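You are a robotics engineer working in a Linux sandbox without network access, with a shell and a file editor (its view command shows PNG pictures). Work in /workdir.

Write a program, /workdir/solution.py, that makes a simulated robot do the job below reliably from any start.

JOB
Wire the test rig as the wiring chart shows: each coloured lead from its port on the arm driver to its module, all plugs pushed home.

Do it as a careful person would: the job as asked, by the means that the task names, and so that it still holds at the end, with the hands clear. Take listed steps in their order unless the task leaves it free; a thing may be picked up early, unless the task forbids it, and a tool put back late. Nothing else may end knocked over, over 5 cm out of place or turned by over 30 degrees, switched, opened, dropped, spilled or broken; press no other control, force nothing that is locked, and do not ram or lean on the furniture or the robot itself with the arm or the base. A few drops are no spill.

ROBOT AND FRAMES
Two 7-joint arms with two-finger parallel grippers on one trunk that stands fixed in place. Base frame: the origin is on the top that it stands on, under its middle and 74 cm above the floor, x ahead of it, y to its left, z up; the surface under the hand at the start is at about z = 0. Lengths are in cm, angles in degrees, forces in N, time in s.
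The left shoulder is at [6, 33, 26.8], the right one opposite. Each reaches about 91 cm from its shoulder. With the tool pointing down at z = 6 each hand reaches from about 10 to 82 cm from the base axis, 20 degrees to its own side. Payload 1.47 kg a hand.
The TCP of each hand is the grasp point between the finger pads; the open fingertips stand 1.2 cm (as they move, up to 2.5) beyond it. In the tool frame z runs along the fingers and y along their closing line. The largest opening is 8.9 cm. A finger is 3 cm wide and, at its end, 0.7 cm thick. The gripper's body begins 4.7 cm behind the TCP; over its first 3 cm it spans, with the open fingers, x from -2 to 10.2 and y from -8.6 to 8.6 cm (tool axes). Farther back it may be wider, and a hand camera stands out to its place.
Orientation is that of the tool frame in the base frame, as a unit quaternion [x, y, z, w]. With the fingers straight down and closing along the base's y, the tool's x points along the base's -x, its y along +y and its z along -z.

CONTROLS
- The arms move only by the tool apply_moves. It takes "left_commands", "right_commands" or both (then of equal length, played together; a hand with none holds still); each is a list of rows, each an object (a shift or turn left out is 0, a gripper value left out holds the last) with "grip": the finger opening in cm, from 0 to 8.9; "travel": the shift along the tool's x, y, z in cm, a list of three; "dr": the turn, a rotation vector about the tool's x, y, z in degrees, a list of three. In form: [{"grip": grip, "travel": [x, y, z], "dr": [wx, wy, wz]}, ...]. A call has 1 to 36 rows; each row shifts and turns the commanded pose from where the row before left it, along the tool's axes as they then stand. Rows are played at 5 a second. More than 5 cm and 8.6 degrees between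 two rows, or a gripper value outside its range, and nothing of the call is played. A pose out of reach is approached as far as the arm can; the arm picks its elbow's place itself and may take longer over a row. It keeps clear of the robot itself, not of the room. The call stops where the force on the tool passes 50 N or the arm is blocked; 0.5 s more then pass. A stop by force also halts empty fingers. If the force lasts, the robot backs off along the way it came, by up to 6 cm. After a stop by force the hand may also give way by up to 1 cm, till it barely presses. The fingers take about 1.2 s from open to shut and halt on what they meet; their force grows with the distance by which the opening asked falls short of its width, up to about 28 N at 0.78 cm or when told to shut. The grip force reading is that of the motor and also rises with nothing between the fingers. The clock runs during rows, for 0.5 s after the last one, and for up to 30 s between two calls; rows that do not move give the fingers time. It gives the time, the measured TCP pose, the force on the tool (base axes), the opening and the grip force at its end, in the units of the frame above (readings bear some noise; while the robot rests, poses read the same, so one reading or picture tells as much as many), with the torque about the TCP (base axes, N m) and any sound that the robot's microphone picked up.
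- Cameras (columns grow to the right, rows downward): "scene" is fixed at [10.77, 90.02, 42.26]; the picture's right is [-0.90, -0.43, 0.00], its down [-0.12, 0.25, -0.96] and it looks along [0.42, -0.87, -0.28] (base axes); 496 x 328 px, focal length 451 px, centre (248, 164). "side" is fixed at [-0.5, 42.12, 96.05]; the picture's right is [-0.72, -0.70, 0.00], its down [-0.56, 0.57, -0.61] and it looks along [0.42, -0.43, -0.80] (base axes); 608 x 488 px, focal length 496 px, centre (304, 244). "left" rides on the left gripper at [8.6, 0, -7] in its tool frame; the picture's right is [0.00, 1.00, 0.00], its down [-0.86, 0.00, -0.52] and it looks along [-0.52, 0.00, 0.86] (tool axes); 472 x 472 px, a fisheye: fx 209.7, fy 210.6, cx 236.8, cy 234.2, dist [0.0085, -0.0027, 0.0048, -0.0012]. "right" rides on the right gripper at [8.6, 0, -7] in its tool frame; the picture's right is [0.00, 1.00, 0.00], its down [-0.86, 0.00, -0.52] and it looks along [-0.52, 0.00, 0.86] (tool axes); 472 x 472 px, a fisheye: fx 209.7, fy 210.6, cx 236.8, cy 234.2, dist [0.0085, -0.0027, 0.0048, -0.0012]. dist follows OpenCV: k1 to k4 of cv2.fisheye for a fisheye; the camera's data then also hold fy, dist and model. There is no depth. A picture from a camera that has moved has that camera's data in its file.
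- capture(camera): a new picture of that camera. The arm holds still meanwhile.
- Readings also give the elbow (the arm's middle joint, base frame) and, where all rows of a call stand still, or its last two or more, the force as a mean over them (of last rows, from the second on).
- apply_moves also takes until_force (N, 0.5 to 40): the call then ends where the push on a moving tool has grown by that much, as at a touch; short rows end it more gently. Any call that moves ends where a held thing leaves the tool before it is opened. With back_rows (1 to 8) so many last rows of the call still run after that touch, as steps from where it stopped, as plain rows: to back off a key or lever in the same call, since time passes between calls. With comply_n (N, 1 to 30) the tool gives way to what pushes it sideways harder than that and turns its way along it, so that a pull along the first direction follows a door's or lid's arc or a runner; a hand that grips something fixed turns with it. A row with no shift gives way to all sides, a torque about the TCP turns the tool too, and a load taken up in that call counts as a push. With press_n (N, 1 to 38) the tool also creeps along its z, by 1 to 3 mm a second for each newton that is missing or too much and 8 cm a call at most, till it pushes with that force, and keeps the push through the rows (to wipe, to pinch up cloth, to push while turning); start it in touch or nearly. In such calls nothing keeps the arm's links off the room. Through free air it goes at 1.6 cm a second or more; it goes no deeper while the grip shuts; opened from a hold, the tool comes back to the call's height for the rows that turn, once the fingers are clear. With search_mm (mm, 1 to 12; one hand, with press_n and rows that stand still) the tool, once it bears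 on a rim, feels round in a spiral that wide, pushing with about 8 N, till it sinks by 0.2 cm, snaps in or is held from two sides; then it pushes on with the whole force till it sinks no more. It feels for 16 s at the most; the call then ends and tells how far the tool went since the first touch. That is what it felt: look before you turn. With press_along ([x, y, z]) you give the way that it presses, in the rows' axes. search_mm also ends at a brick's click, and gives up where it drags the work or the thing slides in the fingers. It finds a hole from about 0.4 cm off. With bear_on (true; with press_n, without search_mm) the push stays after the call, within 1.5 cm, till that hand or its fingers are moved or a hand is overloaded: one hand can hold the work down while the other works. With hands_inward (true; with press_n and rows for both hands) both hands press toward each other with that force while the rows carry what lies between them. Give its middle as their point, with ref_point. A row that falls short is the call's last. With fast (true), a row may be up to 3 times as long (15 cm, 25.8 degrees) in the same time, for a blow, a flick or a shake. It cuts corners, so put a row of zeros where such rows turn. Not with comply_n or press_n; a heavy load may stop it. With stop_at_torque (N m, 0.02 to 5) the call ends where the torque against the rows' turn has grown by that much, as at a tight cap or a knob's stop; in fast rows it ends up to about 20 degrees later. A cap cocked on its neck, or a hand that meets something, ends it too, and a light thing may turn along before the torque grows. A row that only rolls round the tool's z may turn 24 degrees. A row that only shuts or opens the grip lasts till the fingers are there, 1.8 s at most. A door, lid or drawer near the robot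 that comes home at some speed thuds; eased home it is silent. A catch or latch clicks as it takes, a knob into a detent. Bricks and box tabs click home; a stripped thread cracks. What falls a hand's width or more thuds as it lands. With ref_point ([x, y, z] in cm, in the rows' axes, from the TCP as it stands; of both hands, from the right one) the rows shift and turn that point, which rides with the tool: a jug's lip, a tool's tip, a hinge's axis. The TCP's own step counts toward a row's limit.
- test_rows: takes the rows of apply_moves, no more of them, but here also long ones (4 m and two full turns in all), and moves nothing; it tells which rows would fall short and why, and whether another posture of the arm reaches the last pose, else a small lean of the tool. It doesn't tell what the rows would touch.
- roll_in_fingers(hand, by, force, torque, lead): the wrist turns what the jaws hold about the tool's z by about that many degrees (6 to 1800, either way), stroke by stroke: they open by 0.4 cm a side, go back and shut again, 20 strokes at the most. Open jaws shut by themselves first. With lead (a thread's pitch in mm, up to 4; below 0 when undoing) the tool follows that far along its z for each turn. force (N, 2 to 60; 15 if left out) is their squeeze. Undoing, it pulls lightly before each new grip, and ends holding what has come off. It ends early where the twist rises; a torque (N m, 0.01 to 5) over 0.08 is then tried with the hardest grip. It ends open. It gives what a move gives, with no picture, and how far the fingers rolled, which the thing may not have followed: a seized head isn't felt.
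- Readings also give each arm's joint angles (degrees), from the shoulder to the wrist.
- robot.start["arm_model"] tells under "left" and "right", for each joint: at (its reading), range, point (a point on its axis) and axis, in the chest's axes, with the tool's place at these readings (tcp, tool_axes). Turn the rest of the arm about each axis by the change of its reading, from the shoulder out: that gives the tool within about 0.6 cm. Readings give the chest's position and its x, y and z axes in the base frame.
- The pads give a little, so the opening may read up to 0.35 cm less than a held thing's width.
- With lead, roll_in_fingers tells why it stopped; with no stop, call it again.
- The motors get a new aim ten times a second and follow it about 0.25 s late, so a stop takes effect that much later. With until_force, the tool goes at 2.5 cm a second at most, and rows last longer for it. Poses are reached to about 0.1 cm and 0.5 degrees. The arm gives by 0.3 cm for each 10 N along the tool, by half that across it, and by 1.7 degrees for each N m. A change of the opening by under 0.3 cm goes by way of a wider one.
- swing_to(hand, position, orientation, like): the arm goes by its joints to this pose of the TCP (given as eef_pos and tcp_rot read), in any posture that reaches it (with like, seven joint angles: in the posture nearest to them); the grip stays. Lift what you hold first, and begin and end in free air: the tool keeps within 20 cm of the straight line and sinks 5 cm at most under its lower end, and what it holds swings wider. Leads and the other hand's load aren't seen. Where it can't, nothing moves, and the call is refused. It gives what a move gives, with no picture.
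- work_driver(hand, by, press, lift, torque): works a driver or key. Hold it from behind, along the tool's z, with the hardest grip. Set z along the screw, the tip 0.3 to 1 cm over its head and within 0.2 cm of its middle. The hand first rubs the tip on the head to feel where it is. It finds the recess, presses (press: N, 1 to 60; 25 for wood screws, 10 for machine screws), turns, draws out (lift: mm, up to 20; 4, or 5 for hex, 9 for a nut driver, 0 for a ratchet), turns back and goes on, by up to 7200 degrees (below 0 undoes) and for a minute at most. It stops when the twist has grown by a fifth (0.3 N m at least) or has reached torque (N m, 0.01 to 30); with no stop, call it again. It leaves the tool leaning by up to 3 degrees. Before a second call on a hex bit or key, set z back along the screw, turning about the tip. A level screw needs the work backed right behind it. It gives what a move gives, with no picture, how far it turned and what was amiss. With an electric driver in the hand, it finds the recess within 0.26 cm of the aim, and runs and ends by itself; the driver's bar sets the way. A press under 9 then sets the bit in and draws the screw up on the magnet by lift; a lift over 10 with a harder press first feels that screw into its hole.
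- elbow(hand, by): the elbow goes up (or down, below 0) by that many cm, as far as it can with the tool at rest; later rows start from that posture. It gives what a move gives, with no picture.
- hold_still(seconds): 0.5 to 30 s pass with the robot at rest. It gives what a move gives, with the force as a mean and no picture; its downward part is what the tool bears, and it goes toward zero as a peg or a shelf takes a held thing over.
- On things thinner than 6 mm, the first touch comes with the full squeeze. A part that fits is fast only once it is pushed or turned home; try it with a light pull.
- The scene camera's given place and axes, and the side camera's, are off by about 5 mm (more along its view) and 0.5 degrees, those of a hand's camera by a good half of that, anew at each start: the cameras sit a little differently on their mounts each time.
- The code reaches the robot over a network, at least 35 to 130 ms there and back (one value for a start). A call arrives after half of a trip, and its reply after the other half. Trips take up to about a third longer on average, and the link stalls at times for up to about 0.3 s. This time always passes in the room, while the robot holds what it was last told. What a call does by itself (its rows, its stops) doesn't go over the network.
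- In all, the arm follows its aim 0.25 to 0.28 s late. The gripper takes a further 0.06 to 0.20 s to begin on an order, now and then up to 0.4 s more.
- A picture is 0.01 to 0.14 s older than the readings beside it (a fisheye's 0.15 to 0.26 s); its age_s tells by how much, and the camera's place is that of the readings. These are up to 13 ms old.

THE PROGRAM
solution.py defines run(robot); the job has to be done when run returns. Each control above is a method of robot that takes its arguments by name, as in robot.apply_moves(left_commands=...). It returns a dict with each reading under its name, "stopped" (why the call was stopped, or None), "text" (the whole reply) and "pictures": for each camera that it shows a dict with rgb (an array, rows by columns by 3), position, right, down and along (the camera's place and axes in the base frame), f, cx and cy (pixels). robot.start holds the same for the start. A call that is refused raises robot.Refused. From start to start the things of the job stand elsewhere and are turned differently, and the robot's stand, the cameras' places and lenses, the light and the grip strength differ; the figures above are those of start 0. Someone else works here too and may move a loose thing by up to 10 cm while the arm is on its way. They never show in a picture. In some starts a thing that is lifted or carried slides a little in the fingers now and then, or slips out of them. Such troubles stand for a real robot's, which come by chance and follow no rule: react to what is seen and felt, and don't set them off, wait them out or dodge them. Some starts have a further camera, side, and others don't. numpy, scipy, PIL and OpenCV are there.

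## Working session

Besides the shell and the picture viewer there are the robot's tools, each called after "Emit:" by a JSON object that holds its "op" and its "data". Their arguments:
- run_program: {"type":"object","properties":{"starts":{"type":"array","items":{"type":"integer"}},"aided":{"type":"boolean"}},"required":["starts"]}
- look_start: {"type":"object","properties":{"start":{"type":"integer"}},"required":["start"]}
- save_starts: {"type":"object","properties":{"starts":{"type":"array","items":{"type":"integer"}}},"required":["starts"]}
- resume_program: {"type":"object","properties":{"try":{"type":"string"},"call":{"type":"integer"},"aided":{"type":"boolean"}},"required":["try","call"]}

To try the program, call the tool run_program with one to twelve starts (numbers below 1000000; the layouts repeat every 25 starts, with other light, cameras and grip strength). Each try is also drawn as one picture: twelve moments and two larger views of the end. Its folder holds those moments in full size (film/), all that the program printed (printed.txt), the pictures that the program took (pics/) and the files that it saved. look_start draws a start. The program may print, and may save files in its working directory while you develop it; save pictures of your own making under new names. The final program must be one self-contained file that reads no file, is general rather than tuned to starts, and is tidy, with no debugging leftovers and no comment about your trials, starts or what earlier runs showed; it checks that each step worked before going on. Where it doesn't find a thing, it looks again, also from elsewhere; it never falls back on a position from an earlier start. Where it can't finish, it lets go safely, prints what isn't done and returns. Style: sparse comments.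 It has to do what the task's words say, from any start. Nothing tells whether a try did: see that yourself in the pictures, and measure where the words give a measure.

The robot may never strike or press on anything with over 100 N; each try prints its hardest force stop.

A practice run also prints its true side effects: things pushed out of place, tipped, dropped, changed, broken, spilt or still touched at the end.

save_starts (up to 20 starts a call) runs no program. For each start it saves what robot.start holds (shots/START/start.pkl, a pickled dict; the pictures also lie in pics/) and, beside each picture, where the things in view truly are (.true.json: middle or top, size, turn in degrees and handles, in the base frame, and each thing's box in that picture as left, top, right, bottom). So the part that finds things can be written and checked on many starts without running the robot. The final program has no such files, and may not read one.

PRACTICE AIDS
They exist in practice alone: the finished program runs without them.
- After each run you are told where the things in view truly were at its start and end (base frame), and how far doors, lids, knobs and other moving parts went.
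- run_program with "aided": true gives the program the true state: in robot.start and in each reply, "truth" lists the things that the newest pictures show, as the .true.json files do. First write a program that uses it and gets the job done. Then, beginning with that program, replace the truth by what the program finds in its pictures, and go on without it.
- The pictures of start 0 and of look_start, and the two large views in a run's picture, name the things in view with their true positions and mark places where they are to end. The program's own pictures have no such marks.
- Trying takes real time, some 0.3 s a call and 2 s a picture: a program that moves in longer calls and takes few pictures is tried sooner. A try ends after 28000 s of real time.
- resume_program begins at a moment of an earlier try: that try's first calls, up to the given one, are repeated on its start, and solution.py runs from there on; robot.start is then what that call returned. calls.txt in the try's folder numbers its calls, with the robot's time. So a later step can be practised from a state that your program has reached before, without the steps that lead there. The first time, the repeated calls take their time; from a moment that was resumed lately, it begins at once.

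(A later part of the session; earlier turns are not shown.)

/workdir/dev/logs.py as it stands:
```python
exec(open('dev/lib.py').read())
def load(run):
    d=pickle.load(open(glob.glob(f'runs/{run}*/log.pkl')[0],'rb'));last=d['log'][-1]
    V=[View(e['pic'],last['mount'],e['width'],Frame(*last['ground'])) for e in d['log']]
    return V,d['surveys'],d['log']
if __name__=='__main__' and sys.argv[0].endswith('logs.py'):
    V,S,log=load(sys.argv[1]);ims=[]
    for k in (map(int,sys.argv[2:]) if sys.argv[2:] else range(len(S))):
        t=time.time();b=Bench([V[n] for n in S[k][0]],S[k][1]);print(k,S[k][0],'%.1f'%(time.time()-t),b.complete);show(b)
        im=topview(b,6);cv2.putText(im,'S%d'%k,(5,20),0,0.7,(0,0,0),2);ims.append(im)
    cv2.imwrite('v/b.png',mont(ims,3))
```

Emit:
{"op": "run_program", "data": {"starts": [0], "aided": true}}

```text
start 0: the program ran to its end; ended at 889 s after 517 calls; force stops 0; side effects: none; picture: runs/012_start0/film.png
truly, at the start (base frame, cm): yellow lead middle [27.9, 1.3, 0.3]; yellow plug middle [39.4, 6.4, 0.8], turned -91.0 degrees; yellow plug middle [39.3, -0.8, 0.8], turned -91.0 degrees; red lead middle [24.7, -13.3, 0.3]; red plug middle [36.9, -14.1, 0.8], turned -111.0 degrees; red plug middle [34.3, -20.8, 0.8], turned -111.0 degrees; green lead middle [26.2, 22.0, 0.3]; green plug middle [36.6, 28.3, 0.8], turned -76.0 degrees; green plug middle [38.3, 21.3, 0.8], turned -76.0 degrees; blue lead middle [20.3, 9.7, 0.3]; blue plug middle [31.9, 13.6, 0.8], turned -88.0 degrees; blue plug middle [32.1, 6.4, 0.8], turned -88.0 degrees; folded red t-shirt middle [24.0, 53.8, 3.1], turned -89.0 degrees; folded red t-shirt middle [24.3, 54.2, 1.0], turned -91.0 degrees
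truly, at the end (base frame, cm): yellow lead middle [31.8, 1.7, 4.4]; yellow plug middle [40.9, 13.8, 4.0], turned -87.0 degrees; yellow plug middle [40.9, -8.4, 4.0], turned -93.0 degrees; red lead middle [32.3, 20.4, 3.0]; red plug middle [41.0, 9.4, 4.0], turned -91.0 degrees; red plug middle [40.9, 31.5, 4.0], turned -89.0 degrees; green lead middle [32.8, -6.5, 2.6]; green plug middle [41.0, -17.5, 4.0], turned -90.0 degrees; green plug middle [41.0, 4.7, 4.0], turned -90.0 degrees; blue lead middle [30.7, 11.4, 2.1]; blue plug middle [41.0, 22.5, 4.0], turned -90.0 degrees; blue plug middle [41.0, 0.1, 4.1], turned -90.0 degrees; relay middle [30.0, -44.0, 2.4], turned -90.0 degrees; vacuum pump middle [30.0, -37.8, 3.8], turned -90.0 degrees; clamp plate middle [38.0, -37.0, 2.3], turned -90.0 degrees; large parts board middle [29.5, -37.0, 1.0], turned -90.0 degrees
2 plug (0.10 2.21 3.91 y-2 p-0.9)
1139/799.4 push_home True hand (-2.28 2.28 12.10 y-2 p-0.9) [  15   -1   19  137    1   45 -148] w=2.61 
1139/799.4 carry_out ===== ('red', 0, 3) True
1160/814.4 __init__ S17 True
        red   0 (0.01 24.50 4.00 y0 p0.0) q0.89 | 3 (0.04 2.30 4.00 y0 p0.0) q0.85 L=34.2
        yellow2 (0.02 6.90 4.00 y0 p0.0) q0.83 | 6 (-0.10 -15.50 4.00 y0 p0.0) q0.83 L=40.9
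        green 7 (0.02 -24.50 4.00 y0 p0.0) q0.93 | 4 (0.06 -2.30 4.00 y0 p0.0) q0.87 L=30.1
        blue  1 (0.10 15.50 4.00 y0 p0.0) q0.93 | 5 (0.06 -6.90 4.00 y0 p0.0) q0.83 L=38.2
1162/814.4 improve 6.3 (1.7) r1>0 g1>7
1170/824.1 fit_plug   #103 (0.07 24.50 4.00 y2 p0.0) d=(0.06 -0.00 0.00 y2 p0.0)[0.94]
1174/828.7 take True hand (-2.34 24.35 6.12 y2 p-0.2) [  23   -6  -20  155   -4   31 -172] w=1.59 plug (0.07 24.44 4.00 y2 p-0.0)
1176/830.1 press False hand (-2.21 24.35 6.09 y2 p-1.5) [  23   -4  -21  153   -3   32 -173] w=1.59 plug (0.16 24.44 3.92 y2 p-1.3)
1179/833.5 push_home True hand (-2.21 24.30 12.11 y2 p-1.7) [  22  -14  -19  150   -6   45 -171] w=2.60 
1179/833.5 carry_out ===== ('red', 1, 0) True
1199/848.6 __init__ S18 True
        red   3 (0.04 2.30 4.00 y0 p0.0) q0.88 | 0 (0.04 24.50 4.00 y0 p0.0) q0.87 L=34.3
        yellow6 (-0.12 -15.50 4.00 y0 p0.0) q0.84 | 2 (0.01 6.90 4.00 y0 p0.0) q0.82 L=41.0
        green 7 (0.00 -24.50 4.00 y0 p0.0) q0.92 | 4 (0.05 -2.30 4.00 y0 p0.0) q0.89 L=30.1
        blue  1 (0.09 15.50 4.00 y0 p0.0) q0.93 | 5 (0.03 -6.90 4.00 y0 p0.0) q0.83 L=38.2
1200/848.6 improve 2.5 (2.5) g1>7
1206/857.1 fit_plug   #108 (0.04 -24.52 4.00 y-1 p0.0) d=(0.04 -0.02 0.00 y-1 p0.0)[0.96]
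1210/861.7 take True hand (-2.28 -24.54 6.14 y-1 p-0.5) [  51   38    6   92   -4   50 -123] w=1.64 plug (0.04 -24.59 4.00 y-1 p-0.0)
1212/863.1 press False hand (-2.23 -24.58 6.13 y-1 p-1.4) [  51   39    6   90   -4   53 -123] w=1.59 plug (0.06 -24.59 3.95 y-1 p-0.9)
1217/868.3 push_home True hand (-2.18 -24.55 12.31 y-1 p-1.5) [  50   34    7   88   -3   59 -123] w=2.58 
1217/868.3 carry_out ===== ('green', 1, 7) True
1236/883.4 __init__ S19 True
        red   0 (0.02 24.50 4.00 y0 p0.0) q0.88 | 3 (0.04 2.30 4.00 y0 p0.0) q0.85 L=34.2
        yellow2 (0.03 6.90 4.00 y0 p0.0) q0.83 | 6 (-0.08 -15.50 4.00 y0 p0.0) q0.82 L=40.9
        green 7 (0.04 -24.50 4.00 y0 p0.0) q0.93 | 4 (0.07 -2.30 4.00 y0 p0.0) q0.89 L=30.2
        blue  1 (0.11 15.50 4.00 y0 p0.0) q0.94 | 5 (0.08 -6.90 4.00 y0 p0.0) q0.84 L=38.2
All leads are plugged in as the chart shows.
```

```bash
cd /workdir; cat > dev/sum.sh <<'E'
#!/bin/bash
grep -v "^        [a-z]" /workdir/runs/$1*/printed.txt | grep -v "fit_plug\|check_hold True\|take True\|carry True\|press True\|insert True\|__init__ S[0-9]* True\|heard: snap\|ways \[((1.95, 0, -0.3, 0)" | sed 's/left hand out of reach, approached as far as the arm can/OOR/; s/stopped in row \([0-9]*\) (left hand)/stop\1/; s/; cp now lies on the row.s line, as far along as the tool got//' | cut -c1-${2:-210}
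E
chmod +x dev/sum.sh; dev/sum.sh 012; python3 dev/logs.py 012 0 1 2 3 4 5 6 7 8 9 10 19 >/dev/null
```

```text
   4/  5.7 straighten [  73.  -42.  -43.  128.  -27.   86. -139.] [  32.  -18.    2.  128.    0.   70. -147.]
   8/  8.1 find_rig (42.38 7.03 0.00 y0 p0.0) 0.78
  14/ 12.0 find_rig (42.31 6.90 0.00 y0 p0.0) 0.78
  33/ 28.3 adjust (42.44 7.09 0.00 y0 p0.0) 14 [-0.01  0.05  0.04 -0.03  0.23  0.02]
  40/ 34.3 read_chart {'yellow': (2, 6), 'red': (3, 0), 'green': (4, 7), 'blue': (5, 1)}
  78/ 51.2 improve 17.7 (1.0) y0>2 y1>6 b1>5 r0>3 r1>0 g0>4 g1>7 b0>1
 112/ 89.2 carry_out ===== ('yellow', 0, 2) True
 138/104.3 improve 16.7 (1.0) y1>6 b1>5 r0>3 r1>0 g0>4 g1>7 b0>1
 173/132.6 carry_out ===== ('yellow', 1, 6) True
 204/147.6 improve 16.5 (2.1) b0>(-15,24.5) r0>3 r1>0 g0>4 g1>7 b0>1 b1>5
 227/173.1 carry_out ===== ('blue', 0, (-15, 24.5)) True
 230/176.6 straighten [ 52. -71. -57. 175. -56.  73. -96.] [  32.  -18.    1.  128.    1.   70. -147.]
 254/192.1 improve 14.9 (1.7) r0>3 r1>0 g0>4 g1>7 b0>1 b1>5
 289/221.9 carry_out ===== ('red', 0, 3) True
 320/236.9 improve 13.3 (2.1) r1>0 g0>4 g1>7 b0>1 b1>5
 365/276.3 carry_out ===== ('red', 1, 0) True
 387/291.4 improve 14.3 (2.3) g0>4 g1>7 b0>1 b1>5
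 437/320.5 carry_out ===== ('green', 0, 4) True
 463/335.2 improve 14.7 (5.7) g1>(-9,11) g1>7 b0>1 b1>5
 463/335.2 ways []
 477/347.6       # left ["stop8: FORCE"] (-14.35 17.18 2.55 y33 p-0.1) [  36.  -17.  -19.  176.  -15.   22. -115.] [-1.3, -0.4, -0.4] 1.76
 500/356.3 tug None hand (-16.48 13.30 8.79 y14 p0.6) [  44  -37  -15  173  -14   43 -124] w=1.85 
 500/356.3 carry_out ===== ('green', 1, (-9, 11)) False
 509/362.8 straighten [  34.   19.  -52.  113.   22.   87. -173.] [  31.  -18.    2.  128.    0.   70. -147.]
 529/373.8 improve 16.3 (9.2) g1>7 b0>1 b1>5
 529/373.8 ways []
 539/386.6       # left ["stop8: FORCE"] (-6.81 18.84 2.53 y32 p0.0) [  43.   -4.  -31.  163.   -6.   21. -130.] [0.9, 0.0, 0.0] 1.83
 558/395.8 tug None hand (-11.04 14.69 8.85 y-1 p0.7) [  45  -26  -25  166  -17   39 -145] w=1.83 
 558/395.8 carry_out ===== ('green', 1, 7) False
 566/402.6 straighten [  31.   17.  -48.  113.   20.   86. -172.] [  32.  -18.    1.  128.    0.   70. -147.]
 585/413.4 improve 12.1 (5.1) g1>7 b0>1 b1>5
 624/443.1 carry_out ===== ('green', 1, 7) True
 646/458.0 improve 6.0 (1.4) b0>1 b1>5
 677/484.7 carry_out ===== ('blue', 0, 1) True
 680/487.6 straighten [  66.  -14.  -49.  145.  -14.   48. -153.] [  32.  -18.    1.  128.    0.   70. -147.]
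 700/504.0 improve 3.2 (3.2) b1>5
 700/504.0 ways [((1.7, -15, -0.22, 0), (-15, 2.5))]
 745/529.0       # left ['OOR: row 1'] (-15.93 3.18 8.86 y-55 p-15.5) [ -61.   16.  110.  146.  -19.   57. -171.] [7.3, -5.1, -2.2] 2.69
 747/529.8 carry_out ===== ('blue', 1, 5) True
 752/531.3       # left ['heard: pop'] (-15.90 3.16 23.91 y-55 p-15.1) [ -70.   33.  130.  132.  -22.   87. -164.] [0.3, -0.5, 0.5] 2.62
 756/534.8 straighten [ -62.   17.  111.  146.  -20.   57. -170.] [  32.  -18.    1.  128.    0.   70. -147.]
 791/551.7 improve 12.5 (1.4) g0>4 y0>2 y1>6 b1>5 b0>1 r0>3 r1>0 g1>7
 810/576.3 press False hand (-2.23 -2.35 6.06 y-1 p-0.8) [  44   12   -5  133    2   36 -142] w=1.57 plug (0.13 -2.36 3.91 y-1 p-0.8)
 814/579.5 push_home True hand (-2.24 -2.37 11.97 y-1 p-0.5) [  44    4   -4  131    1   45 -142] w=2.59 
 814/579.5 carry_out ===== ('green', 0, 4) True
 841/594.3 improve 11.8 (1.9) y0>2 y1>6 b1>5 b0>1 r0>3 r1>0 g1>7
 891/626.4 carry_out ===== ('yellow', 0, 2) True
 926/642.1 improve 10.4 (1.7) y1>6 b1>5 b0>1 r0>3 r1>0 g1>7
 947/666.4 press False hand (-2.46 -15.32 6.06 y-6 p-1.0) [  38   26   13  112   -8   44 -130] w=1.65 plug (-0.07 -15.54 3.98 y-6 p-0.9)
 950/669.8 push_home True hand (-2.41 -15.30 12.10 y-5 p-0.9) [  37   20   15  110   -6   51 -131] w=2.60 
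 950/669.8 carry_out ===== ('yellow', 1, 6) True
 984/685.2 improve 10.5 (1.7) b0>1 b1>5 r0>3 r1>0 g1>7
1002/708.1 press False hand (-2.15 15.43 5.99 y-0 p-0.8) [  17   -2    0  151    0   32 -164] w=1.58 plug (0.16 15.42 3.91 y-0 p-1.0)
1005/711.5 push_home True hand (-2.13 15.44 11.97 y-0 p-0.7) [  17  -11    0  148    0   44 -163] w=2.60 
1005/711.5 carry_out ===== ('blue', 0, 1) True
1034/726.6 improve 9.4 (4.9) b1>5 r0>3 r1>0 g1>7
1034/726.6 ways [((2.9, 0, -0.3, 0), 5), ((2.9, 15, -0.22, 0), 5)]
1094/760.2 carry_out ===== ('blue', 1, 5) True
1099/764.4 straighten [ 157.  -26. -109.  123.  -28.   54. -116.] [  31.  -18.    2.  129.    1.   70. -147.]
1121/779.5 improve 4.9 (2.0) r0>3 r1>0 g1>7
1136/795.9 press False hand (-2.34 2.28 6.04 y-2 p-1.1) [  16    8   19  139   -3   34 -145] w=1.62 plug (0.10 2.21 3.91 y-2 p-0.9)
1139/799.4 push_home True hand (-2.28 2.28 12.10 y-2 p-0.9) [  15   -1   19  137    1   45 -148] w=2.61 
1139/799.4 carry_out ===== ('red', 0, 3) True
1162/814.4 improve 6.3 (1.7) r1>0 g1>7
1176/830.1 press False hand (-2.21 24.35 6.09 y2 p-1.5) [  23   -4  -21  153   -3   32 -173] w=1.59 plug (0.16 24.44 3.92 y2 p-1.3)
1179/833.5 push_home True hand (-2.21 24.30 12.11 y2 p-1.7) [  22  -14  -19  150   -6   45 -171] w=2.60 
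1179/833.5 carry_out ===== ('red', 1, 0) True
1200/848.6 improve 2.5 (2.5) g1>7
1212/863.1 press False hand (-2.23 -24.58 6.13 y-1 p-1.4) [  51   39    6   90   -4   53 -123] w=1.59 plug (0.06 -24.59 3.95 y-1 p-0.9)
1217/868.3 push_home True hand (-2.18 -24.55 12.31 y-1 p-1.5) [  50   34    7   88   -3   59 -123] w=2.58 
1217/868.3 carry_out ===== ('green', 1, 7) True
All leads are plugged in as the chart shows.
```

View /workdir/v/b.png

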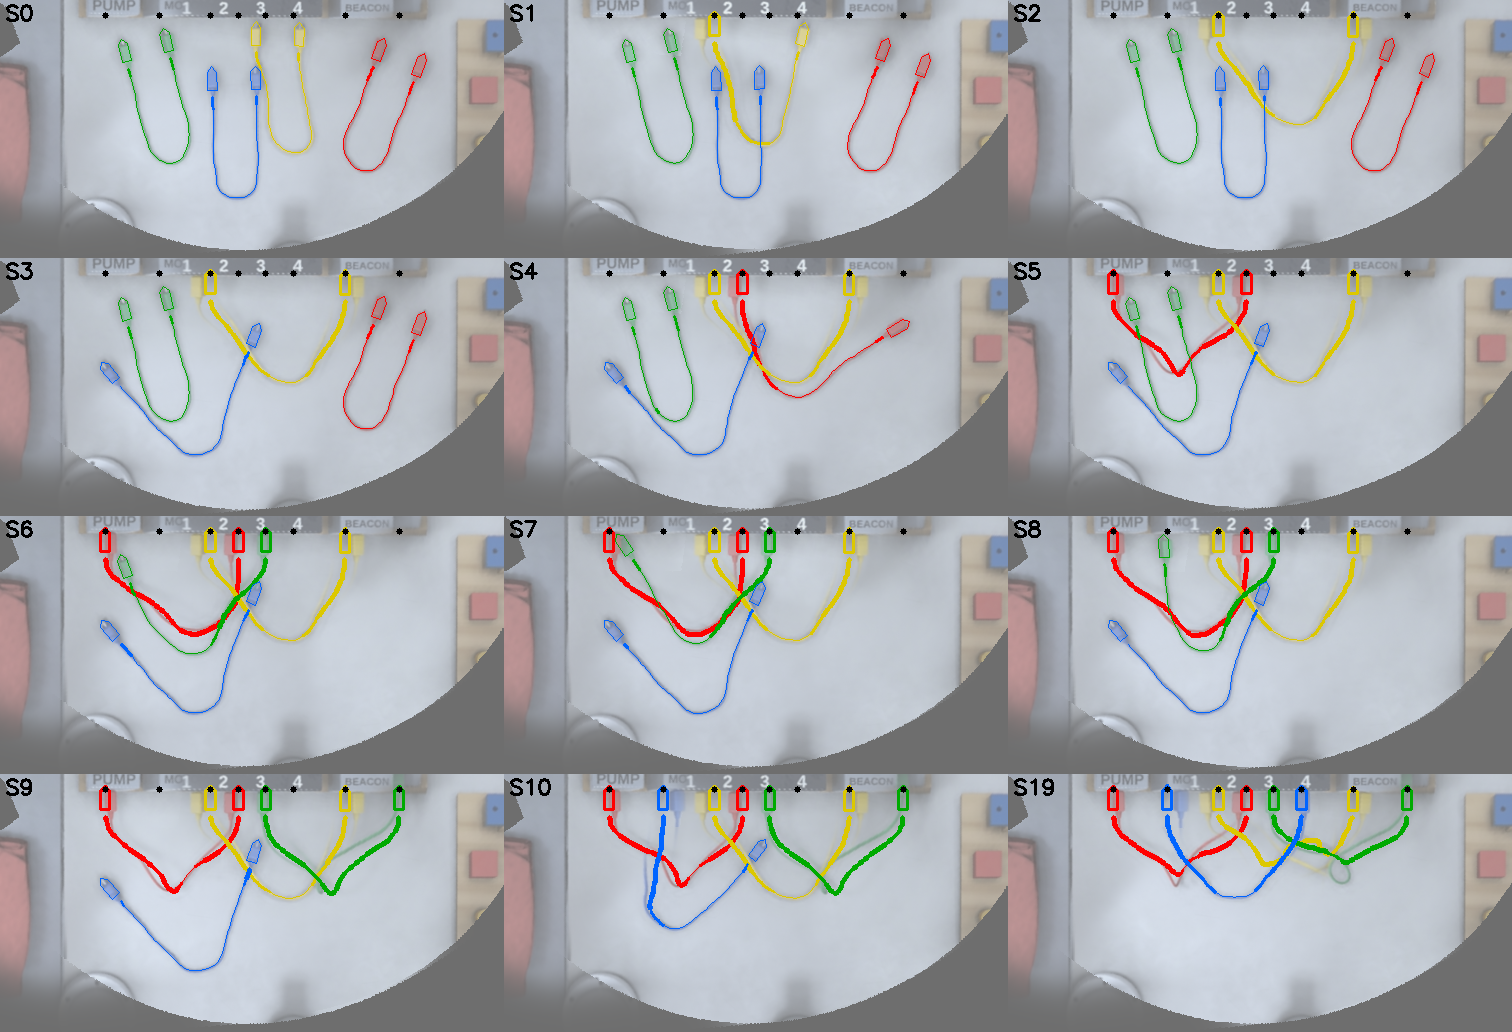

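```bash
cd /workdir; ls; wc -l src/*; cat mk.sh; cat src/a_core.py src/e_hand.py
```

```text
dev
mk.sh
pics
runs
shots
solution.py
src
src_old
src_old2
start0
v
  172 src/a_core.py
   86 src/b_rig.py
   68 src/b_zchart.py
   91 src/c_plug.py
  184 src/d_bench.py
  107 src/e_hand.py
   50 src/f_grasp.py
  178 src/g_plan.py
  342 src/h_job.py
 1278 total
#!/bin/bash
cd /workdir
if [ "$1" = final ]; then cat src/[a-y]_*.py > solution.py; else cat src/[a-y]_*.py dev/hook.py > solution.py; fi
python3 -c "exec(open('solution.py').read())" && wc -l solution.py
"""Wire the test rig: read the chart, then put each lead's plugs into their sockets."""
import itertools
from collections import Counter
from functools import cached_property, lru_cache
from math import comb

import cv2
import numpy as np
from scipy import ndimage as ndi
from scipy.optimize import least_squares
from scipy.sparse import csr_matrix
from scipy.sparse.csgraph import dijkstra
from scipy.spatial.distance import cdist
from scipy.spatial.transform import Rotation as Rot

# Rig frame: origin on the table under the middle of the driver's face, x into the face, y to the left.
SOCKETS = np.array([24.5, 15.5, 6.9, 2.3, -2.3, -6.9, -15.5, -24.5])
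PORTS, MODULES = (2, 3, 4, 5), (0, 1, 6, 7)
SOCKET_Z, BOX_TOP, RIG_HALF = 4.0, 7.0, 29.0

# Plug frame: origin in the middle of the body's front face, x along the pin.
BODY, HALF, TAIL, PIN, WIRE = 3.0, 0.8, 4.1, 0.9, 0.2
LENGTH, KNOTS = 38., 61  # the wire between the plugs, and how many points stand for it
HUES = {'red': 0, 'yellow': 50, 'green': 140, 'blue': 220}
UP = np.array([0., 0., 1.])


def wrap(a):
    return (a + 180) % 360 - 180


def turn(yaw, pitch=0., roll=0.):
    """Heading, nose-up pitch and roll as a matrix."""
    y, p, r = np.radians([yaw, -pitch, roll])
    cy, sy, cp, sp, cr, sr = np.cos(y), np.sin(y), np.cos(p), np.sin(p), np.cos(r), np.sin(r)
    return np.array([[cy * cp, cy * sp * sr - sy * cr, cy * sp * cr + sy * sr],
                     [sy * cp, sy * sp * sr + cy * cr, sy * sp * cr - cy * sr],
                     [-sp, cp * sr, cp * cr]])


class Frame:
    def __init__(self, origin=(0, 0, 0), axes=np.eye(3)):
        self.o, self.A = np.array(origin, float), np.array(axes, float)

    def out(self, p):
        return np.asarray(p, float) @ self.A.T + self.o

    def into(self, p):
        return (np.asarray(p, float) - self.o) @ self.A

    def __mul__(self, other):
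        return Frame(self.out(other.o), self.A @ other.A)

    def __add__(self, shift):
        return Frame(self.o + shift, self.A)

    def inv(self):
        return Frame(self.into([0, 0, 0]), self.A.T)

    @property
    def yaw(self):
        return np.degrees(np.arctan2(self.A[1, 0], self.A[0, 0]))

    @property
    def pitch(self):
        return np.degrees(np.arcsin(np.clip(self.A[2, 0], -1, 1)))


def posed(x, y, z, yaw=0., pitch=0.):
    return Frame([x, y, z], turn(yaw, pitch))


def flat(x, y, yaw, z=0.):
    return posed(x, y, z, yaw)


def grid(xs, ys, z):
    x, y = np.meshgrid(xs, ys, indexing='ij')
    return np.stack([x, y, np.full(x.shape, float(z))], -1)


def peak(m):
    """Row, column (to a fraction of a cell) and height of a map's highest point."""
    i, j = np.unravel_index(np.argmax(m), m.shape)

    def shift(v):
        return 0.5 * (v[0] - v[2]) / min(v[0] - 2 * v[1] + v[2], -1e-9) if len(v) == 3 else 0.
    return i + shift(m[max(i - 1, 0):i + 2, j]), j + shift(m[i, max(j - 1, 0):j + 2]), float(m[i, j])


class View:
    """A hand camera's picture; mount is that camera's error on its mount, shared by all its views."""

    def __init__(self, picture, mount, opening, ground):
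        self.rgb = np.ascontiguousarray(picture['rgb'], np.uint8)
        self.gray = cv2.cvtColor(self.rgb, cv2.COLOR_RGB2GRAY).astype(np.float32)
        self.given = ground.inv() * Frame(picture['position'], np.array([picture[k] for k in ('right', 'down', 'along')]).T)
        self.f = np.array([picture['f'], picture.get('fy', picture['f'])])
        self.c = np.array([picture['cx'], picture['cy']])
        self.k = np.array(picture['dist'])
        self.mount, self.opening = mount, opening

    def pose(self, mount=None):
        e = self.mount if mount is None else mount
        return self.given * Frame(e[:3], Rot.from_rotvec(e[3:], degrees=True).as_matrix())

    def stretch(self, angle):
        t, k = angle * angle, self.k
        return 1 + t * (k[0] + t * (k[1] + t * (k[2] + t * k[3])))

    def pixel(self, p, pose=None):
        q = (pose or self.pose()).into(p)
        r = np.hypot(q[..., 0], q[..., 1]) + 1e-9
        angle = np.minimum(np.arctan2(r, q[..., 2]), 1.5)
        return q[..., :2] * (angle * self.stretch(angle) / r)[..., None] * self.f + self.c

    def ray(self, uv):
        m = (np.asarray(uv, float) - self.c) / self.f
        d = np.hypot(m[..., 0], m[..., 1]) + 1e-9
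        angle = d
        for _ in range(5):
            angle = d / self.stretch(angle)
        return np.concatenate([m * (np.sin(angle) / d)[..., None], np.cos(angle)[..., None]], -1) @ self.pose().A.T

    def on_level(self, uv, z):
        o, d = self.pose().o, self.ray(uv)
        return o + d * ((z - o[2]) / np.minimum(d[..., 2], -1e-3))[..., None]

    def sample(self, p, image=None, how=cv2.INTER_LINEAR):
        image = self.gray if image is None else image
        uv = np.resize(self.pixel(p).astype(np.float32), (p.size // 3000 + 1, 1000, 2))
        values = cv2.remap(image, uv, None, how).reshape(-1, *image.shape[2:])
        return values[:p.size // 3].reshape(*p.shape[:-1], *image.shape[2:])

    @cached_property
    def clear(self):
        """Pixels inside the lens's circle that the hand's own parts don't hide."""
        h, w = self.gray.shape
        mask = cv2.circle(np.zeros((h, w), np.uint8), (w // 2, h // 2), w // 2 - 5, 1, -1)
        camera = Frame([-8.6, 0, 7], [[0, 0.856, 0.517], [1, 0, 0], [0, 0.517, -0.856]])
        gap, tip = self.opening / 2 - 0.4, 1.7 if self.opening > 8 else 2.9
        parts = [((-1.9, 1.9), (gap, gap + 1.6), (-tip, 3)), ((-1.9, 1.9), (gap, gap + 2.6), (2.2 - tip, 3)),
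                 ((-2.3, 2.3), (gap, gap + 4), (3.6 - tip, 4.5)), ((-2.3, 2.3), (0, 9), (5 - tip, 5)),
                 ((-2.5, 2.5), (0, 9), (3.9, 9))]
        for part, side in itertools.product(parts, (1, -1)):
            corners = np.array(list(itertools.product(*[np.linspace(*p, 4) for p in part]))) * [1, side, 1]
            cv2.fillConvexPoly(mask, cv2.convexHull(self.pixel(corners, camera).round().astype(np.int32)), 0)
        mask[int(self.pixel([-2.5, 0, 3.9], camera)[1]):] = 0
        return mask

    def shows(self, p):
        u, v = np.moveaxis(np.clip(self.pixel(p).round().astype(int), 0, len(self.clear) - 1), -1, 0)
        return self.clear[v, u] > 0

    @cached_property
    def colours(self):
        """For each lead's colour, the share of each pixel that it covers."""
        rgb = self.rgb.astype(np.float32)
        lit = rgb[(self.clear > 0) & (self.gray > np.median(self.gray[self.clear > 0]))]
        white = np.median(lit, 0)
        rgb = rgb / white
        hue, saturation, _ = cv2.split(cv2.cvtColor(rgb, cv2.COLOR_RGB2HSV))
        chroma = rgb.max(-1) - rgb.min(-1)
        thin = cv2.morphologyEx(chroma, cv2.MORPH_TOPHAT, np.ones((6, 6), np.uint8))
        vivid = (saturation > 0.28) & (chroma > 0.13) | (thin > np.maximum(0.06, 0.6 * chroma))
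        shares = {}
        for name, wanted in HUES.items():
            core = (vivid & (abs(wrap(hue - wanted)) < (12 if name == 'yellow' else 25))).astype(np.uint8)
            near = cv2.dilate(core, np.ones((3, 3), np.uint8)) * (abs(wrap(hue - wanted)) < 45)
            level = cv2.dilate(chroma * core, np.ones((5, 5), np.uint8))
            shares[name] = (near * np.clip((chroma / np.maximum(level, 0.1) - 0.5) * 2 + 0.5, 0, 1)).astype(np.float32)
        return shares


FLIP = np.diag([-1., 1., -1.])
TIPS = 2.47  # how far the nearly shut fingertips stand beyond the TCP
WIDE = 8.9
ELBOW_UP = [30, -17, 0, 128, 0, 70, -148]


class Hand:
    """One arm. Its frame is the TCP's, but with z up the fingers and the camera behind; poses are given in ground."""

    def __init__(self, robot, name):
        self.robot, self.name = robot, name
        self.side = 1 if name == 'left' else -1
        self.shoulder = np.array([6, 33 * self.side, 26.8])
        self.ground, self.mount = Frame(), np.zeros(6)
        self.sounds = []
        self.read(robot.start)

    def read(self, reply):
        axes = Rot.from_quat(reply[self.name + '_tcp_rot']).as_matrix() @ FLIP
        self.frame = self.ground.inv() * Frame(reply[self.name + '_eef_pos'], axes)
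        self.width, self.joints = reply[self.name + '_width'], reply[self.name + '_joint angles']
        self.sounds += [line for line in reply['text'].splitlines() if line.startswith('heard')]
        self.stopped = reply['stopped']

    def heard(self, sound):
        """Whether there was such a sound since the last time of asking."""
        count = len(self.sounds)
        self.sounds = [line for line in self.sounds if sound not in line]
        return len(self.sounds) < count

    def wrist(self, frame):
        """The wrist's distance from the shoulder, and the yaw counted on from where the last joint's range begins."""
        wrist = (self.ground * frame).out([0, 0, 25]) - self.shoulder
        heading = np.degrees(np.arctan2(wrist[1], wrist[0])) - self.ground.yaw
        twist = wrap((frame.yaw - heading) * self.side - 135) + 135
        return np.linalg.norm(wrist), twist, heading + twist * self.side

    def reaches(self, frame):
        distance, twist, _ = self.wrist(frame)
        return 19 < distance < 69.5 and -30 < twist < 305

    def rows(self, frames, step):
        rows, frame = [], self.frame
        for goal in frames:
            last = np.array([*frame.o, frame.yaw, frame.pitch])
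            change = np.array([*(goal.o - frame.o), wrap(goal.yaw - frame.yaw), goal.pitch - frame.pitch])
            n = int(np.ceil(max(np.linalg.norm(change[:3]) / step, np.hypot(*change[3:]) / 7, 1e-6)))
            for k in range(1, n + 1):
                to = posed(*(last + change * k / n))
                d = frame.inv() * to
                rows.append({'travel': (FLIP @ d.o).tolist(),
                             'dr': (FLIP @ Rot.from_matrix(d.A).as_rotvec(degrees=True)).tolist()})
                frame = to
        return rows

    def play(self, rows, **options):
        for i in range(0, len(rows), 24):
            self.read(self.robot.apply_moves(**{self.name + '_commands': rows[i:i + 24]}, **options))
            if self.stopped:
                break

    def near(self, frame, within):
        turned = Rot.from_matrix(frame.A.T @ self.frame.A).magnitude()
        return np.linalg.norm(frame.o - self.frame.o) < within and np.degrees(turned) < 0.7 + 4 * within

    def move(self, *frames, step=4.5, grip=None, within=0.6, **options):
        """Go through the frames; tells whether the hand got to the last one."""
        rows = self.rows(frames, step)
        if grip is not None:
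            rows[0]['grip'] = grip
        self.play(rows, **options)
        for _ in range(2):
            if not self.stopped and not self.near(frames[-1], within):
                if abs(self.joints[2]) > 45 and not self.near(frames[-1], 0.6):
                    self.read(self.robot.elbow(hand=self.name, by=20))
                self.play(self.rows(frames[-1:], step), **options)
        return not self.stopped and self.near(frames[-1], max(within, 0.3))

    def at_height(self, z):
        return self.frame + max(z - self.frame.o[2], 0) * UP

    def travel(self, goal, height=0., **options):
        """Take the empty hand to goal by way of the given height, turning the way that the wrist allows."""
        height = max(height, goal.o[2], self.frame.o[2])
        wound = self.side * (self.joints[6] + 160)
        yaw = (wound + wrap(self.frame.yaw - wound) + self.wrist(goal)[2]) / 2
        midway = posed(*(self.frame.o + goal.o)[:2] / 2, height, yaw, (self.frame.pitch + goal.pitch) / 2)
        return self.move(self.at_height(height), midway, goal + (height - goal.o[2]) * UP, goal, **options)

    def straighten(self):
        """Regain the elbow-up posture, which the arm leaves where its last joint is at an end."""
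        if abs(self.joints[2]) > 40:
            self.move(self.at_height(24))
            try:
                self.read(self.robot.swing_to(hand=self.name, position=[38, 12 * self.side, 27],
                                              orientation=[0, 1, 0, 0], like=ELBOW_UP))
            except self.robot.Refused:
                self.read(self.robot.elbow(hand=self.name, by=20))

    def grip(self, opening):
        self.play([{'grip': opening}])

    def look(self):
        self.read(self.robot.hold_still(seconds=0.5))
        return View(self.robot.capture(camera=self.name)['pictures'][self.name], self.mount, self.width, self.ground)
```

```bash
cd /workdir; cat src/h_job.py
```

```text
# Hand poses (x, y, z, yaw, pitch) to look from: first in the base frame for the left hand, then in the rig's frame.
SEARCH = [(38, 12, 27), (38, 2, 27), (44, 20, 27), (33, -10, 27), (32, 14, 30), (50, 5, 30), (42, -18, 27)]
SOCKET_VIEWS = [(-2.5, 20, 13, 10, 25), (-7, 8, 10, 40, 0), (-7, -4, 10, -30, 0), (-2.5, -20, 13, 0, 25)]
CHART_VIEWS = [(1, -10, 25, 0, 60), (1, 0, 25, 0, 60), (-3, -16, 24, -5, 65), (3, 6, 28, 10, 55)]
BENCH_VIEWS = [(-13, -20, 17, 38, 9), (5, -6, 16, -10, -22), (-14, 3, 16, -5, -5), (2, 31, 16, 35, -30)]
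MORE_VIEWS = [(-11, 22, 16, 15, -10), (0, 10, 16, 20, -20), (-2, -20, 16, 0, -20)]
OVER, CARRY = 15., 8.5  # heights of the empty hand's way and of a carried plug's
MOVES = 45


class Stuck(Exception):
    pass


def mirrored(hand, x, y, z, yaw=0., pitch=0.):
    return posed(x, y * hand.side, z, yaw * hand.side, pitch)


def look_from(hand, frame):
    hand.straighten()
    hand.travel(frame, grip=WIDE)
    return hand.look()


def withdraw(hand):
    hand.travel(hand.ground.inv() * mirrored(hand, 36, 46, 32, 30))


def locate_rig(hand):
    """The rig's rough pose in the base frame, once two views agree on it."""
    found = []
    for pose in SEARCH:
        rig, score = find_rig(look_from(hand, mirrored(hand, *pose)))
        if score > 0.45:
            if any(np.linalg.norm(rig.o - other.o) < 2 and abs(rig.yaw - other.yaw) < 4 for other in found):
                return rig
            found.append(rig)
    raise Stuck('the rig was not found')


def set_up(robot):
    """Find the rig and give the hand on its side, calibrated on the sockets, with the views taken for that."""
    hand, idle = Hand(robot, 'left'), Hand(robot, 'right')
    withdraw(idle)
    rig = locate_rig(hand)
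    if rig.o[1] < -2:
        withdraw(hand)
        hand = idle
    views = []
    for shift in (0, 2, -2):
        views += [look_from(hand, rig * (mirrored(hand, *pose) + [-abs(shift) / 2, shift, 0])) for pose in SOCKET_VIEWS]
        for reach in (1.4, 0.6, 0.3):
            rig, agreeing = adjust(rig, views, hand.mount, reach)
        if agreeing >= 10:
            hand.ground, hand.frame = rig, rig.inv() * hand.frame
            for view in views:
                view.given = rig.inv() * view.given
            return hand, views
    raise Stuck('the sockets were not found')


def read_wiring(hand, views):
    for pose in CHART_VIEWS:
        hand.move(hand.at_height(20))
        chart = look_from(hand, mirrored(hand, *pose))
        if wiring := read_chart(chart, views):
            return wiring
        views = views + [look_from(hand, posed(-1, y + pose[1] / 4, 14, 0, 30)) for y in (20, -20)]
    raise Stuck('the chart could not be read')


def guessed_plug(wire):
    """Stands in for a plug that can't be made out at the start of this wire."""
    ahead = unit((wire[0] - wire[4]) * [1, 1, 0])
    return Plug(flat(*(wire[0] + TAIL * ahead)[:2], np.degrees(np.arctan2(ahead[1], ahead[0])), HALF), None, 0.)


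def as_lead(plugs, wire, loop, before):
    """A lead from what was seen of it, with its ends in the same order as before."""
    if len(plugs) == 1 and span(wire) > LENGTH:
        wire = resample(wire[distances(wire) < LENGTH])
    plugs = plugs + [guessed_plug(wire), guessed_plug(wire[::-1])][len(plugs):]

    def shift(plugs):
        return sum(np.linalg.norm(a.middle - b.middle) for a, b in zip(plugs, before.plugs))
    if before and shift(plugs[::-1]) < shift(plugs):
        plugs, wire = plugs[::-1], wire[::-1]
    return Lead(plugs, wire, loop)


class Job:
    def __init__(self, hand, wiring):
        self.hand, self.wiring = hand, wiring
        self.leads, self.plan = {}, []
        self.tries, self.misses = Counter(), Counter()  # for each plug: all moves begun, and failed grasps in a row
        self.seated = {}  # the colour in each socket where a plug was felt to go home
        self.held = None  # the plug's pose in the hand

    def survey(self):
        hand, views = self.hand, []
        for poses in (BENCH_VIEWS, MORE_VIEWS):
            frames = [mirrored(hand, *pose) for pose in poses]
            frames.sort(key=lambda f: f.o[1], reverse=bool(hand.frame.o[1] > 0))
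            views += [look_from(hand, frame) for frame in frames]
            bench = Bench(views, self.seated)
            if bench.complete:
                break
        self.leads = {c: as_lead(bench.plugs[c], bench.wires[c], bench.loops[c], self.leads.get(c))
                      for c in HUES if bench.wires[c] is not None}
        inserted = {p.socket: c for c in HUES for p in bench.plugs[c] if p.socket is not None and p.pose.o[0] > -0.45}
        self.seated = {} if hand.heard('pop') else {s: c for s, c in self.seated.items() if inserted.get(s) == c}

    def undone(self):
        return [c for c, sockets in self.wiring.items() if any(self.seated.get(s) != c for s in sockets)]

    def work(self):
        for _ in range(MOVES):
            self.survey()
            if not self.undone():
                return
            planner = Planner(self.hand, self.leads, self.wiring, self.seated, self.tries)
            self.plan = planner.improve(self.plan, 3000 if self.plan else 9000)
            if self.plan:
                self.tries[self.plan[0][:2]] += 1
                if self.carry_out(*self.plan[0]):
                    self.plan.pop(0)

    def obstacles(self, colour, end, length=5.):
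        return np.concatenate([lead.beyond(end, length) if c == colour else lead.balls for c, lead in self.leads.items()])

    def carry_out(self, colour, end, goal):
        lead = self.leads[colour]
        plug, other = lead.plugs[end], lead.plugs[1 - end]
        if plug.socket == goal:
            return self.push_home(colour, plug)
        ways = self.ways(colour, end, goal)[self.misses[colour, end]:]
        if plug.socket is None and (not ways or self.misses[colour, end] > 1):
            self.misses[colour, end] = 0
            self.tug(colour, end)
            return False
        grasp, goal = ways[0] if ways else (GRASPS[0], goal)
        self.misses[colour, end] += 1
        if not self.pick(colour, plug, grasp):
            return False
        self.misses[colour, end] = 0
        moved = lead.after(end, goal)[0]
        target = moved.plugs[end]
        passing = [other.pose + [-2, 0, 7]] if lead.flips(end, target.pose.o[1]) and abs(other.pose.yaw) < 30 else []
        if target.socket is None:
            done = self.carry(passing, target.pose + UP)
        else:
            done = self.carry(passing, target.pose + [-2.5, 0, 0]) and self.insert(colour, goal)
        self.put_down()
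        if done:
            self.leads[colour] = moved
        return done

    def ways(self, colour, end, goal):
        """Grasps that have room at the plug, each with the goal, or with a free spot if it can't serve there."""
        hand, lead, balls = self.hand, self.leads[colour], self.obstacles(colour, end)
        pose = lead.plugs[end].pose

        def serves(frame, goal):
            there = lead.after(end, goal)[0].plugs[end].pose * pose.inv() * frame
            return feasible(hand, there) and abs(hand.wrist(there)[2] - hand.wrist(frame)[2]) < 175

        def trouble(spot):
            moved, strain = lead.after(end, spot)
            return strain + TUG * crowding(moved.plugs[end], balls, False)[0] + np.linalg.norm(pose.o[:2] - spot) / 20

        frames = {grasp: grasp_frame(pose, grasp) for grasp in GRASPS if lead.plugs[end].quality}
        frames = {g: f for g, f in frames.items() if feasible(hand, f) and finger_gap(f, JAWS, balls) > 0}
        for goal in [goal] + sorted(SPOTS, key=trouble):
            if grasps := [(g, goal) for g, f in frames.items() if serves(f, goal)]:
                return grasps
        return []

    def take(self, colour, pose, grasp):
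        """Come down on a plug, with a last look on the way, and shut the fingers on it."""
        hand, frame = self.hand, grasp_frame(pose, grasp)
        if not hand.travel(frame * Frame(5.5 * UP), OVER - 3, grip=3.2):
            return False
        seen, overlap = fit_plug([hand.look()], colour, pose, (0.3, 0.3, 0, 5, 0, 0))
        if not overlap or overlap[0] < 0.7 or np.linalg.norm(seen.o - pose.o) > 1:
            return False
        frame = grasp_frame(seen, grasp)
        hand.move(frame * Frame(2.2 * UP), grip=JAWS, within=0.15)
        hand.move(frame, step=0.5, until_force=4)
        if hand.near(frame, 0.4):
            hand.grip(0)
            if abs(hand.width - 2 * HALF) < 0.25:
                held = hand.frame.inv() * seen
                self.held = posed(held.o[0], 0, held.o[2], 180 * grasp[3], held.pitch)
                return True
        self.let_go()
        return False

    def pick(self, colour, plug, grasp):
        pose = plug.pose
        if plug.middle[2] < 1.02 and abs(pose.pitch) < 4:
            pose = flat(*pose.o[:2], pose.yaw, HALF)
        if not self.take(colour, posed(*pose.o, pose.yaw, pose.pitch), grasp):
            return False
        if plug.socket is not None:
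            self.hand.move(self.hand.frame + [-2.5, 0, 0], step=0.5)
        return True

    def holding(self):
        if self.hand.width < 1.2:
            self.held = None
        return self.held is not None

    def holding_at(self, pose):
        """The hand's frame that puts the held plug at this pose."""
        return pose * self.held.inv()

    def carry(self, passing, target):
        """Lift the plug and bring it to target; it goes over its partner side by side, so that the wire rolls over."""
        hand = self.hand
        start = hand.frame * self.held
        lifted, over = (Frame([min(p.o[0], x), p.o[1], CARRY], p.A) for p, x in ((start, -1.5), (target, -4)))
        passing = [p for p in passing if feasible(hand, self.holding_at(p))]
        return (hand.move(*map(self.holding_at, [lifted, *passing, over]), step=3.5) and self.holding()
                and hand.move(self.holding_at(target), step=2.5) and self.holding())

    def check_hold(self, colour):
        """See how the plug sits in the fingers, and tell whether it can go into a socket like that."""
        hand = self.hand
        views, expected = [hand.look()], hand.frame * self.held
        pose, overlap = fit_plug(views, colour, expected, (0.3, 0, 0, 0, 0, 0), held=True)
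        slid, better = fit_plug(views, colour, expected, (0.4, 0, 0.3, 0, 8, 0), (12, 6, 3), held=True)
        if not self.holding() or not better or better[0] < 0.75:
            return False
        self.held = hand.frame.inv() * (slid if not overlap or better[0] > overlap[0] + 0.035 else pose)
        return True

    def press(self, force, **search):
        along = FLIP @ self.hand.frame.A.T @ [1, 0, 0]
        self.hand.heard('snap')
        self.hand.play([{'grip': 0}] * 4, press_n=force, press_along=along.tolist(), **search)
        return self.hand.heard('snap')

    def insert(self, colour, socket):
        hand, home = self.hand, Frame(socket_at(socket))
        for force, search in ((18, 4), (22, 6), (28, 8)):
            if not self.check_hold(colour) or not feasible(hand, self.holding_at(home)):
                break
            if not hand.move(self.holding_at(home + [-1.3, 0, 0]), within=0.06) or not self.holding():
                break
            snapped = self.press(force, search_mm=search)
            if not self.holding():
                break
            if snapped or (hand.frame * self.held).o[0] > -0.15:
                if snapped:
                    self.seated[socket] = colour
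                self.let_go()
                return True
            hand.move(hand.frame + [-2, 0, 0], step=1)
        return False

    def push_home(self, colour, plug):
        """Press a plug that sits in its socket, but isn't known to be home."""
        if not self.take(colour, plug.pose, GRASPS[1]):
            return False
        done = self.press(20) or self.holding() and (self.hand.frame * self.held).o[0] > -0.2
        if done:
            self.seated[plug.socket] = colour
        self.let_go()
        return done

    def put_down(self):
        """Lay a plug that is still held on the table, clear of the rig, and leave."""
        hand = self.hand
        if self.holding():
            pose = hand.frame * self.held
            spot = flat(min(pose.o[0], -5), pose.o[1], pose.yaw, HALF + 0.05)
            if pose.o[2] > 2.5:
                hand.move(self.holding_at(Frame([*spot.o[:2], pose.o[2]], pose.A)))
            if self.holding():
                hand.move(self.holding_at(spot), step=0.6, until_force=3)
            self.let_go()

    def let_go(self, opening=2.6):
        self.held = None
        self.hand.grip(opening)
        self.hand.move(self.hand.frame + 6 * UP)

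    def tug(self, colour, end):
        """Pull a plug that the fingers can't get at to a free place, by its wire."""
        hand, lead = self.hand, self.leads[colour]
        plug, other, wire = lead.plugs[end], lead.plugs[1 - end], lead.wire[::1 - 2 * end]
        around, options = self.obstacles(colour, end, 17), []
        along = distances(wire)
        for k, flip in itertools.product(np.flatnonzero((along > 2.4)[:-2] & (along < 14)[:-2]), (0, 180)):
            ahead = wire[k - 2] - wire[k + 2]
            yaw = wrap(np.degrees(np.arctan2(ahead[1], ahead[0])) + flip)
            frame = posed(*wire[k, :2], TIPS + max(wire[k, 2] - 0.7, 0), yaw)
            if feasible(hand, frame):
                tight = max(0.3 - finger_gap(frame, PINCH, around), 0)
                options.append((0.12 * along[k] + 3 * tight + abs(hand.wrist(frame)[1] - 50) / 200 + 0.2 * np.random.rand(), frame))
        if not options:
            return
        frame = min(options, key=lambda option: option[0])[1]
        hold = frame.inv() * plug.pose

        def cost(to):
            there = Plug(to * hold)
            midway = Frame((frame.o + to.o) / 2 + UP, to.A)
            return (awkwardness(hand, there) + TUG * crowding(there, around, False)[0] + 9 * (not feasible(hand, to))
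                    + 2 * max(-finger_gap(midway, 0.4, around), 0) + abs(there.pose.yaw) / 60
                    + 0.1 * abs(np.linalg.norm(to.o - frame.o) - 4) + max(there.pose.o[0] + 3.5, 0)
                    + max(np.linalg.norm(there.middle - other.middle) - 29, 0) + max(abs(there.middle[1]) - RIG_HALF, 0))
        turns = (0, np.clip(-plug.pose.yaw, -60, 60))
        to = min((posed(*frame.o + [dx, dy, 0], frame.yaw + by) for dx in range(-10, 7, 2) for dy in range(-10, 11, 2)
                  for by in turns), key=cost)
        if hand.travel(frame + 2 * UP, OVER - 3, grip=PINCH, within=0.2):
            hand.move(frame + -0.15 * UP, step=0.3, until_force=3)
            hand.move(hand.frame + 0.08 * UP)
            hand.grip(0)
            if hand.width > 0.2:
                hand.move(hand.frame + UP)
                hand.move(to + UP, step=1, until_force=5)
                hand.move(hand.frame + -0.7 * UP, until_force=3)
        self.let_go(PINCH)


def run(robot):
    job = None
    try:
        hand, views = set_up(robot)
        job = Job(hand, read_wiring(hand, views))
        job.work()
    except (Stuck, robot.Refused) as error:
        print('Stopped:', error)
    if job is None:
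        print('Not done: no lead is plugged in.')
        return
    job.put_down()
    job.hand.travel(mirrored(job.hand, -12, 8, 26), grip=WIDE)
    print(f'Not done: {", ".join(job.undone())}.' if job.undone() else 'All leads are plugged in as the chart shows.')
```

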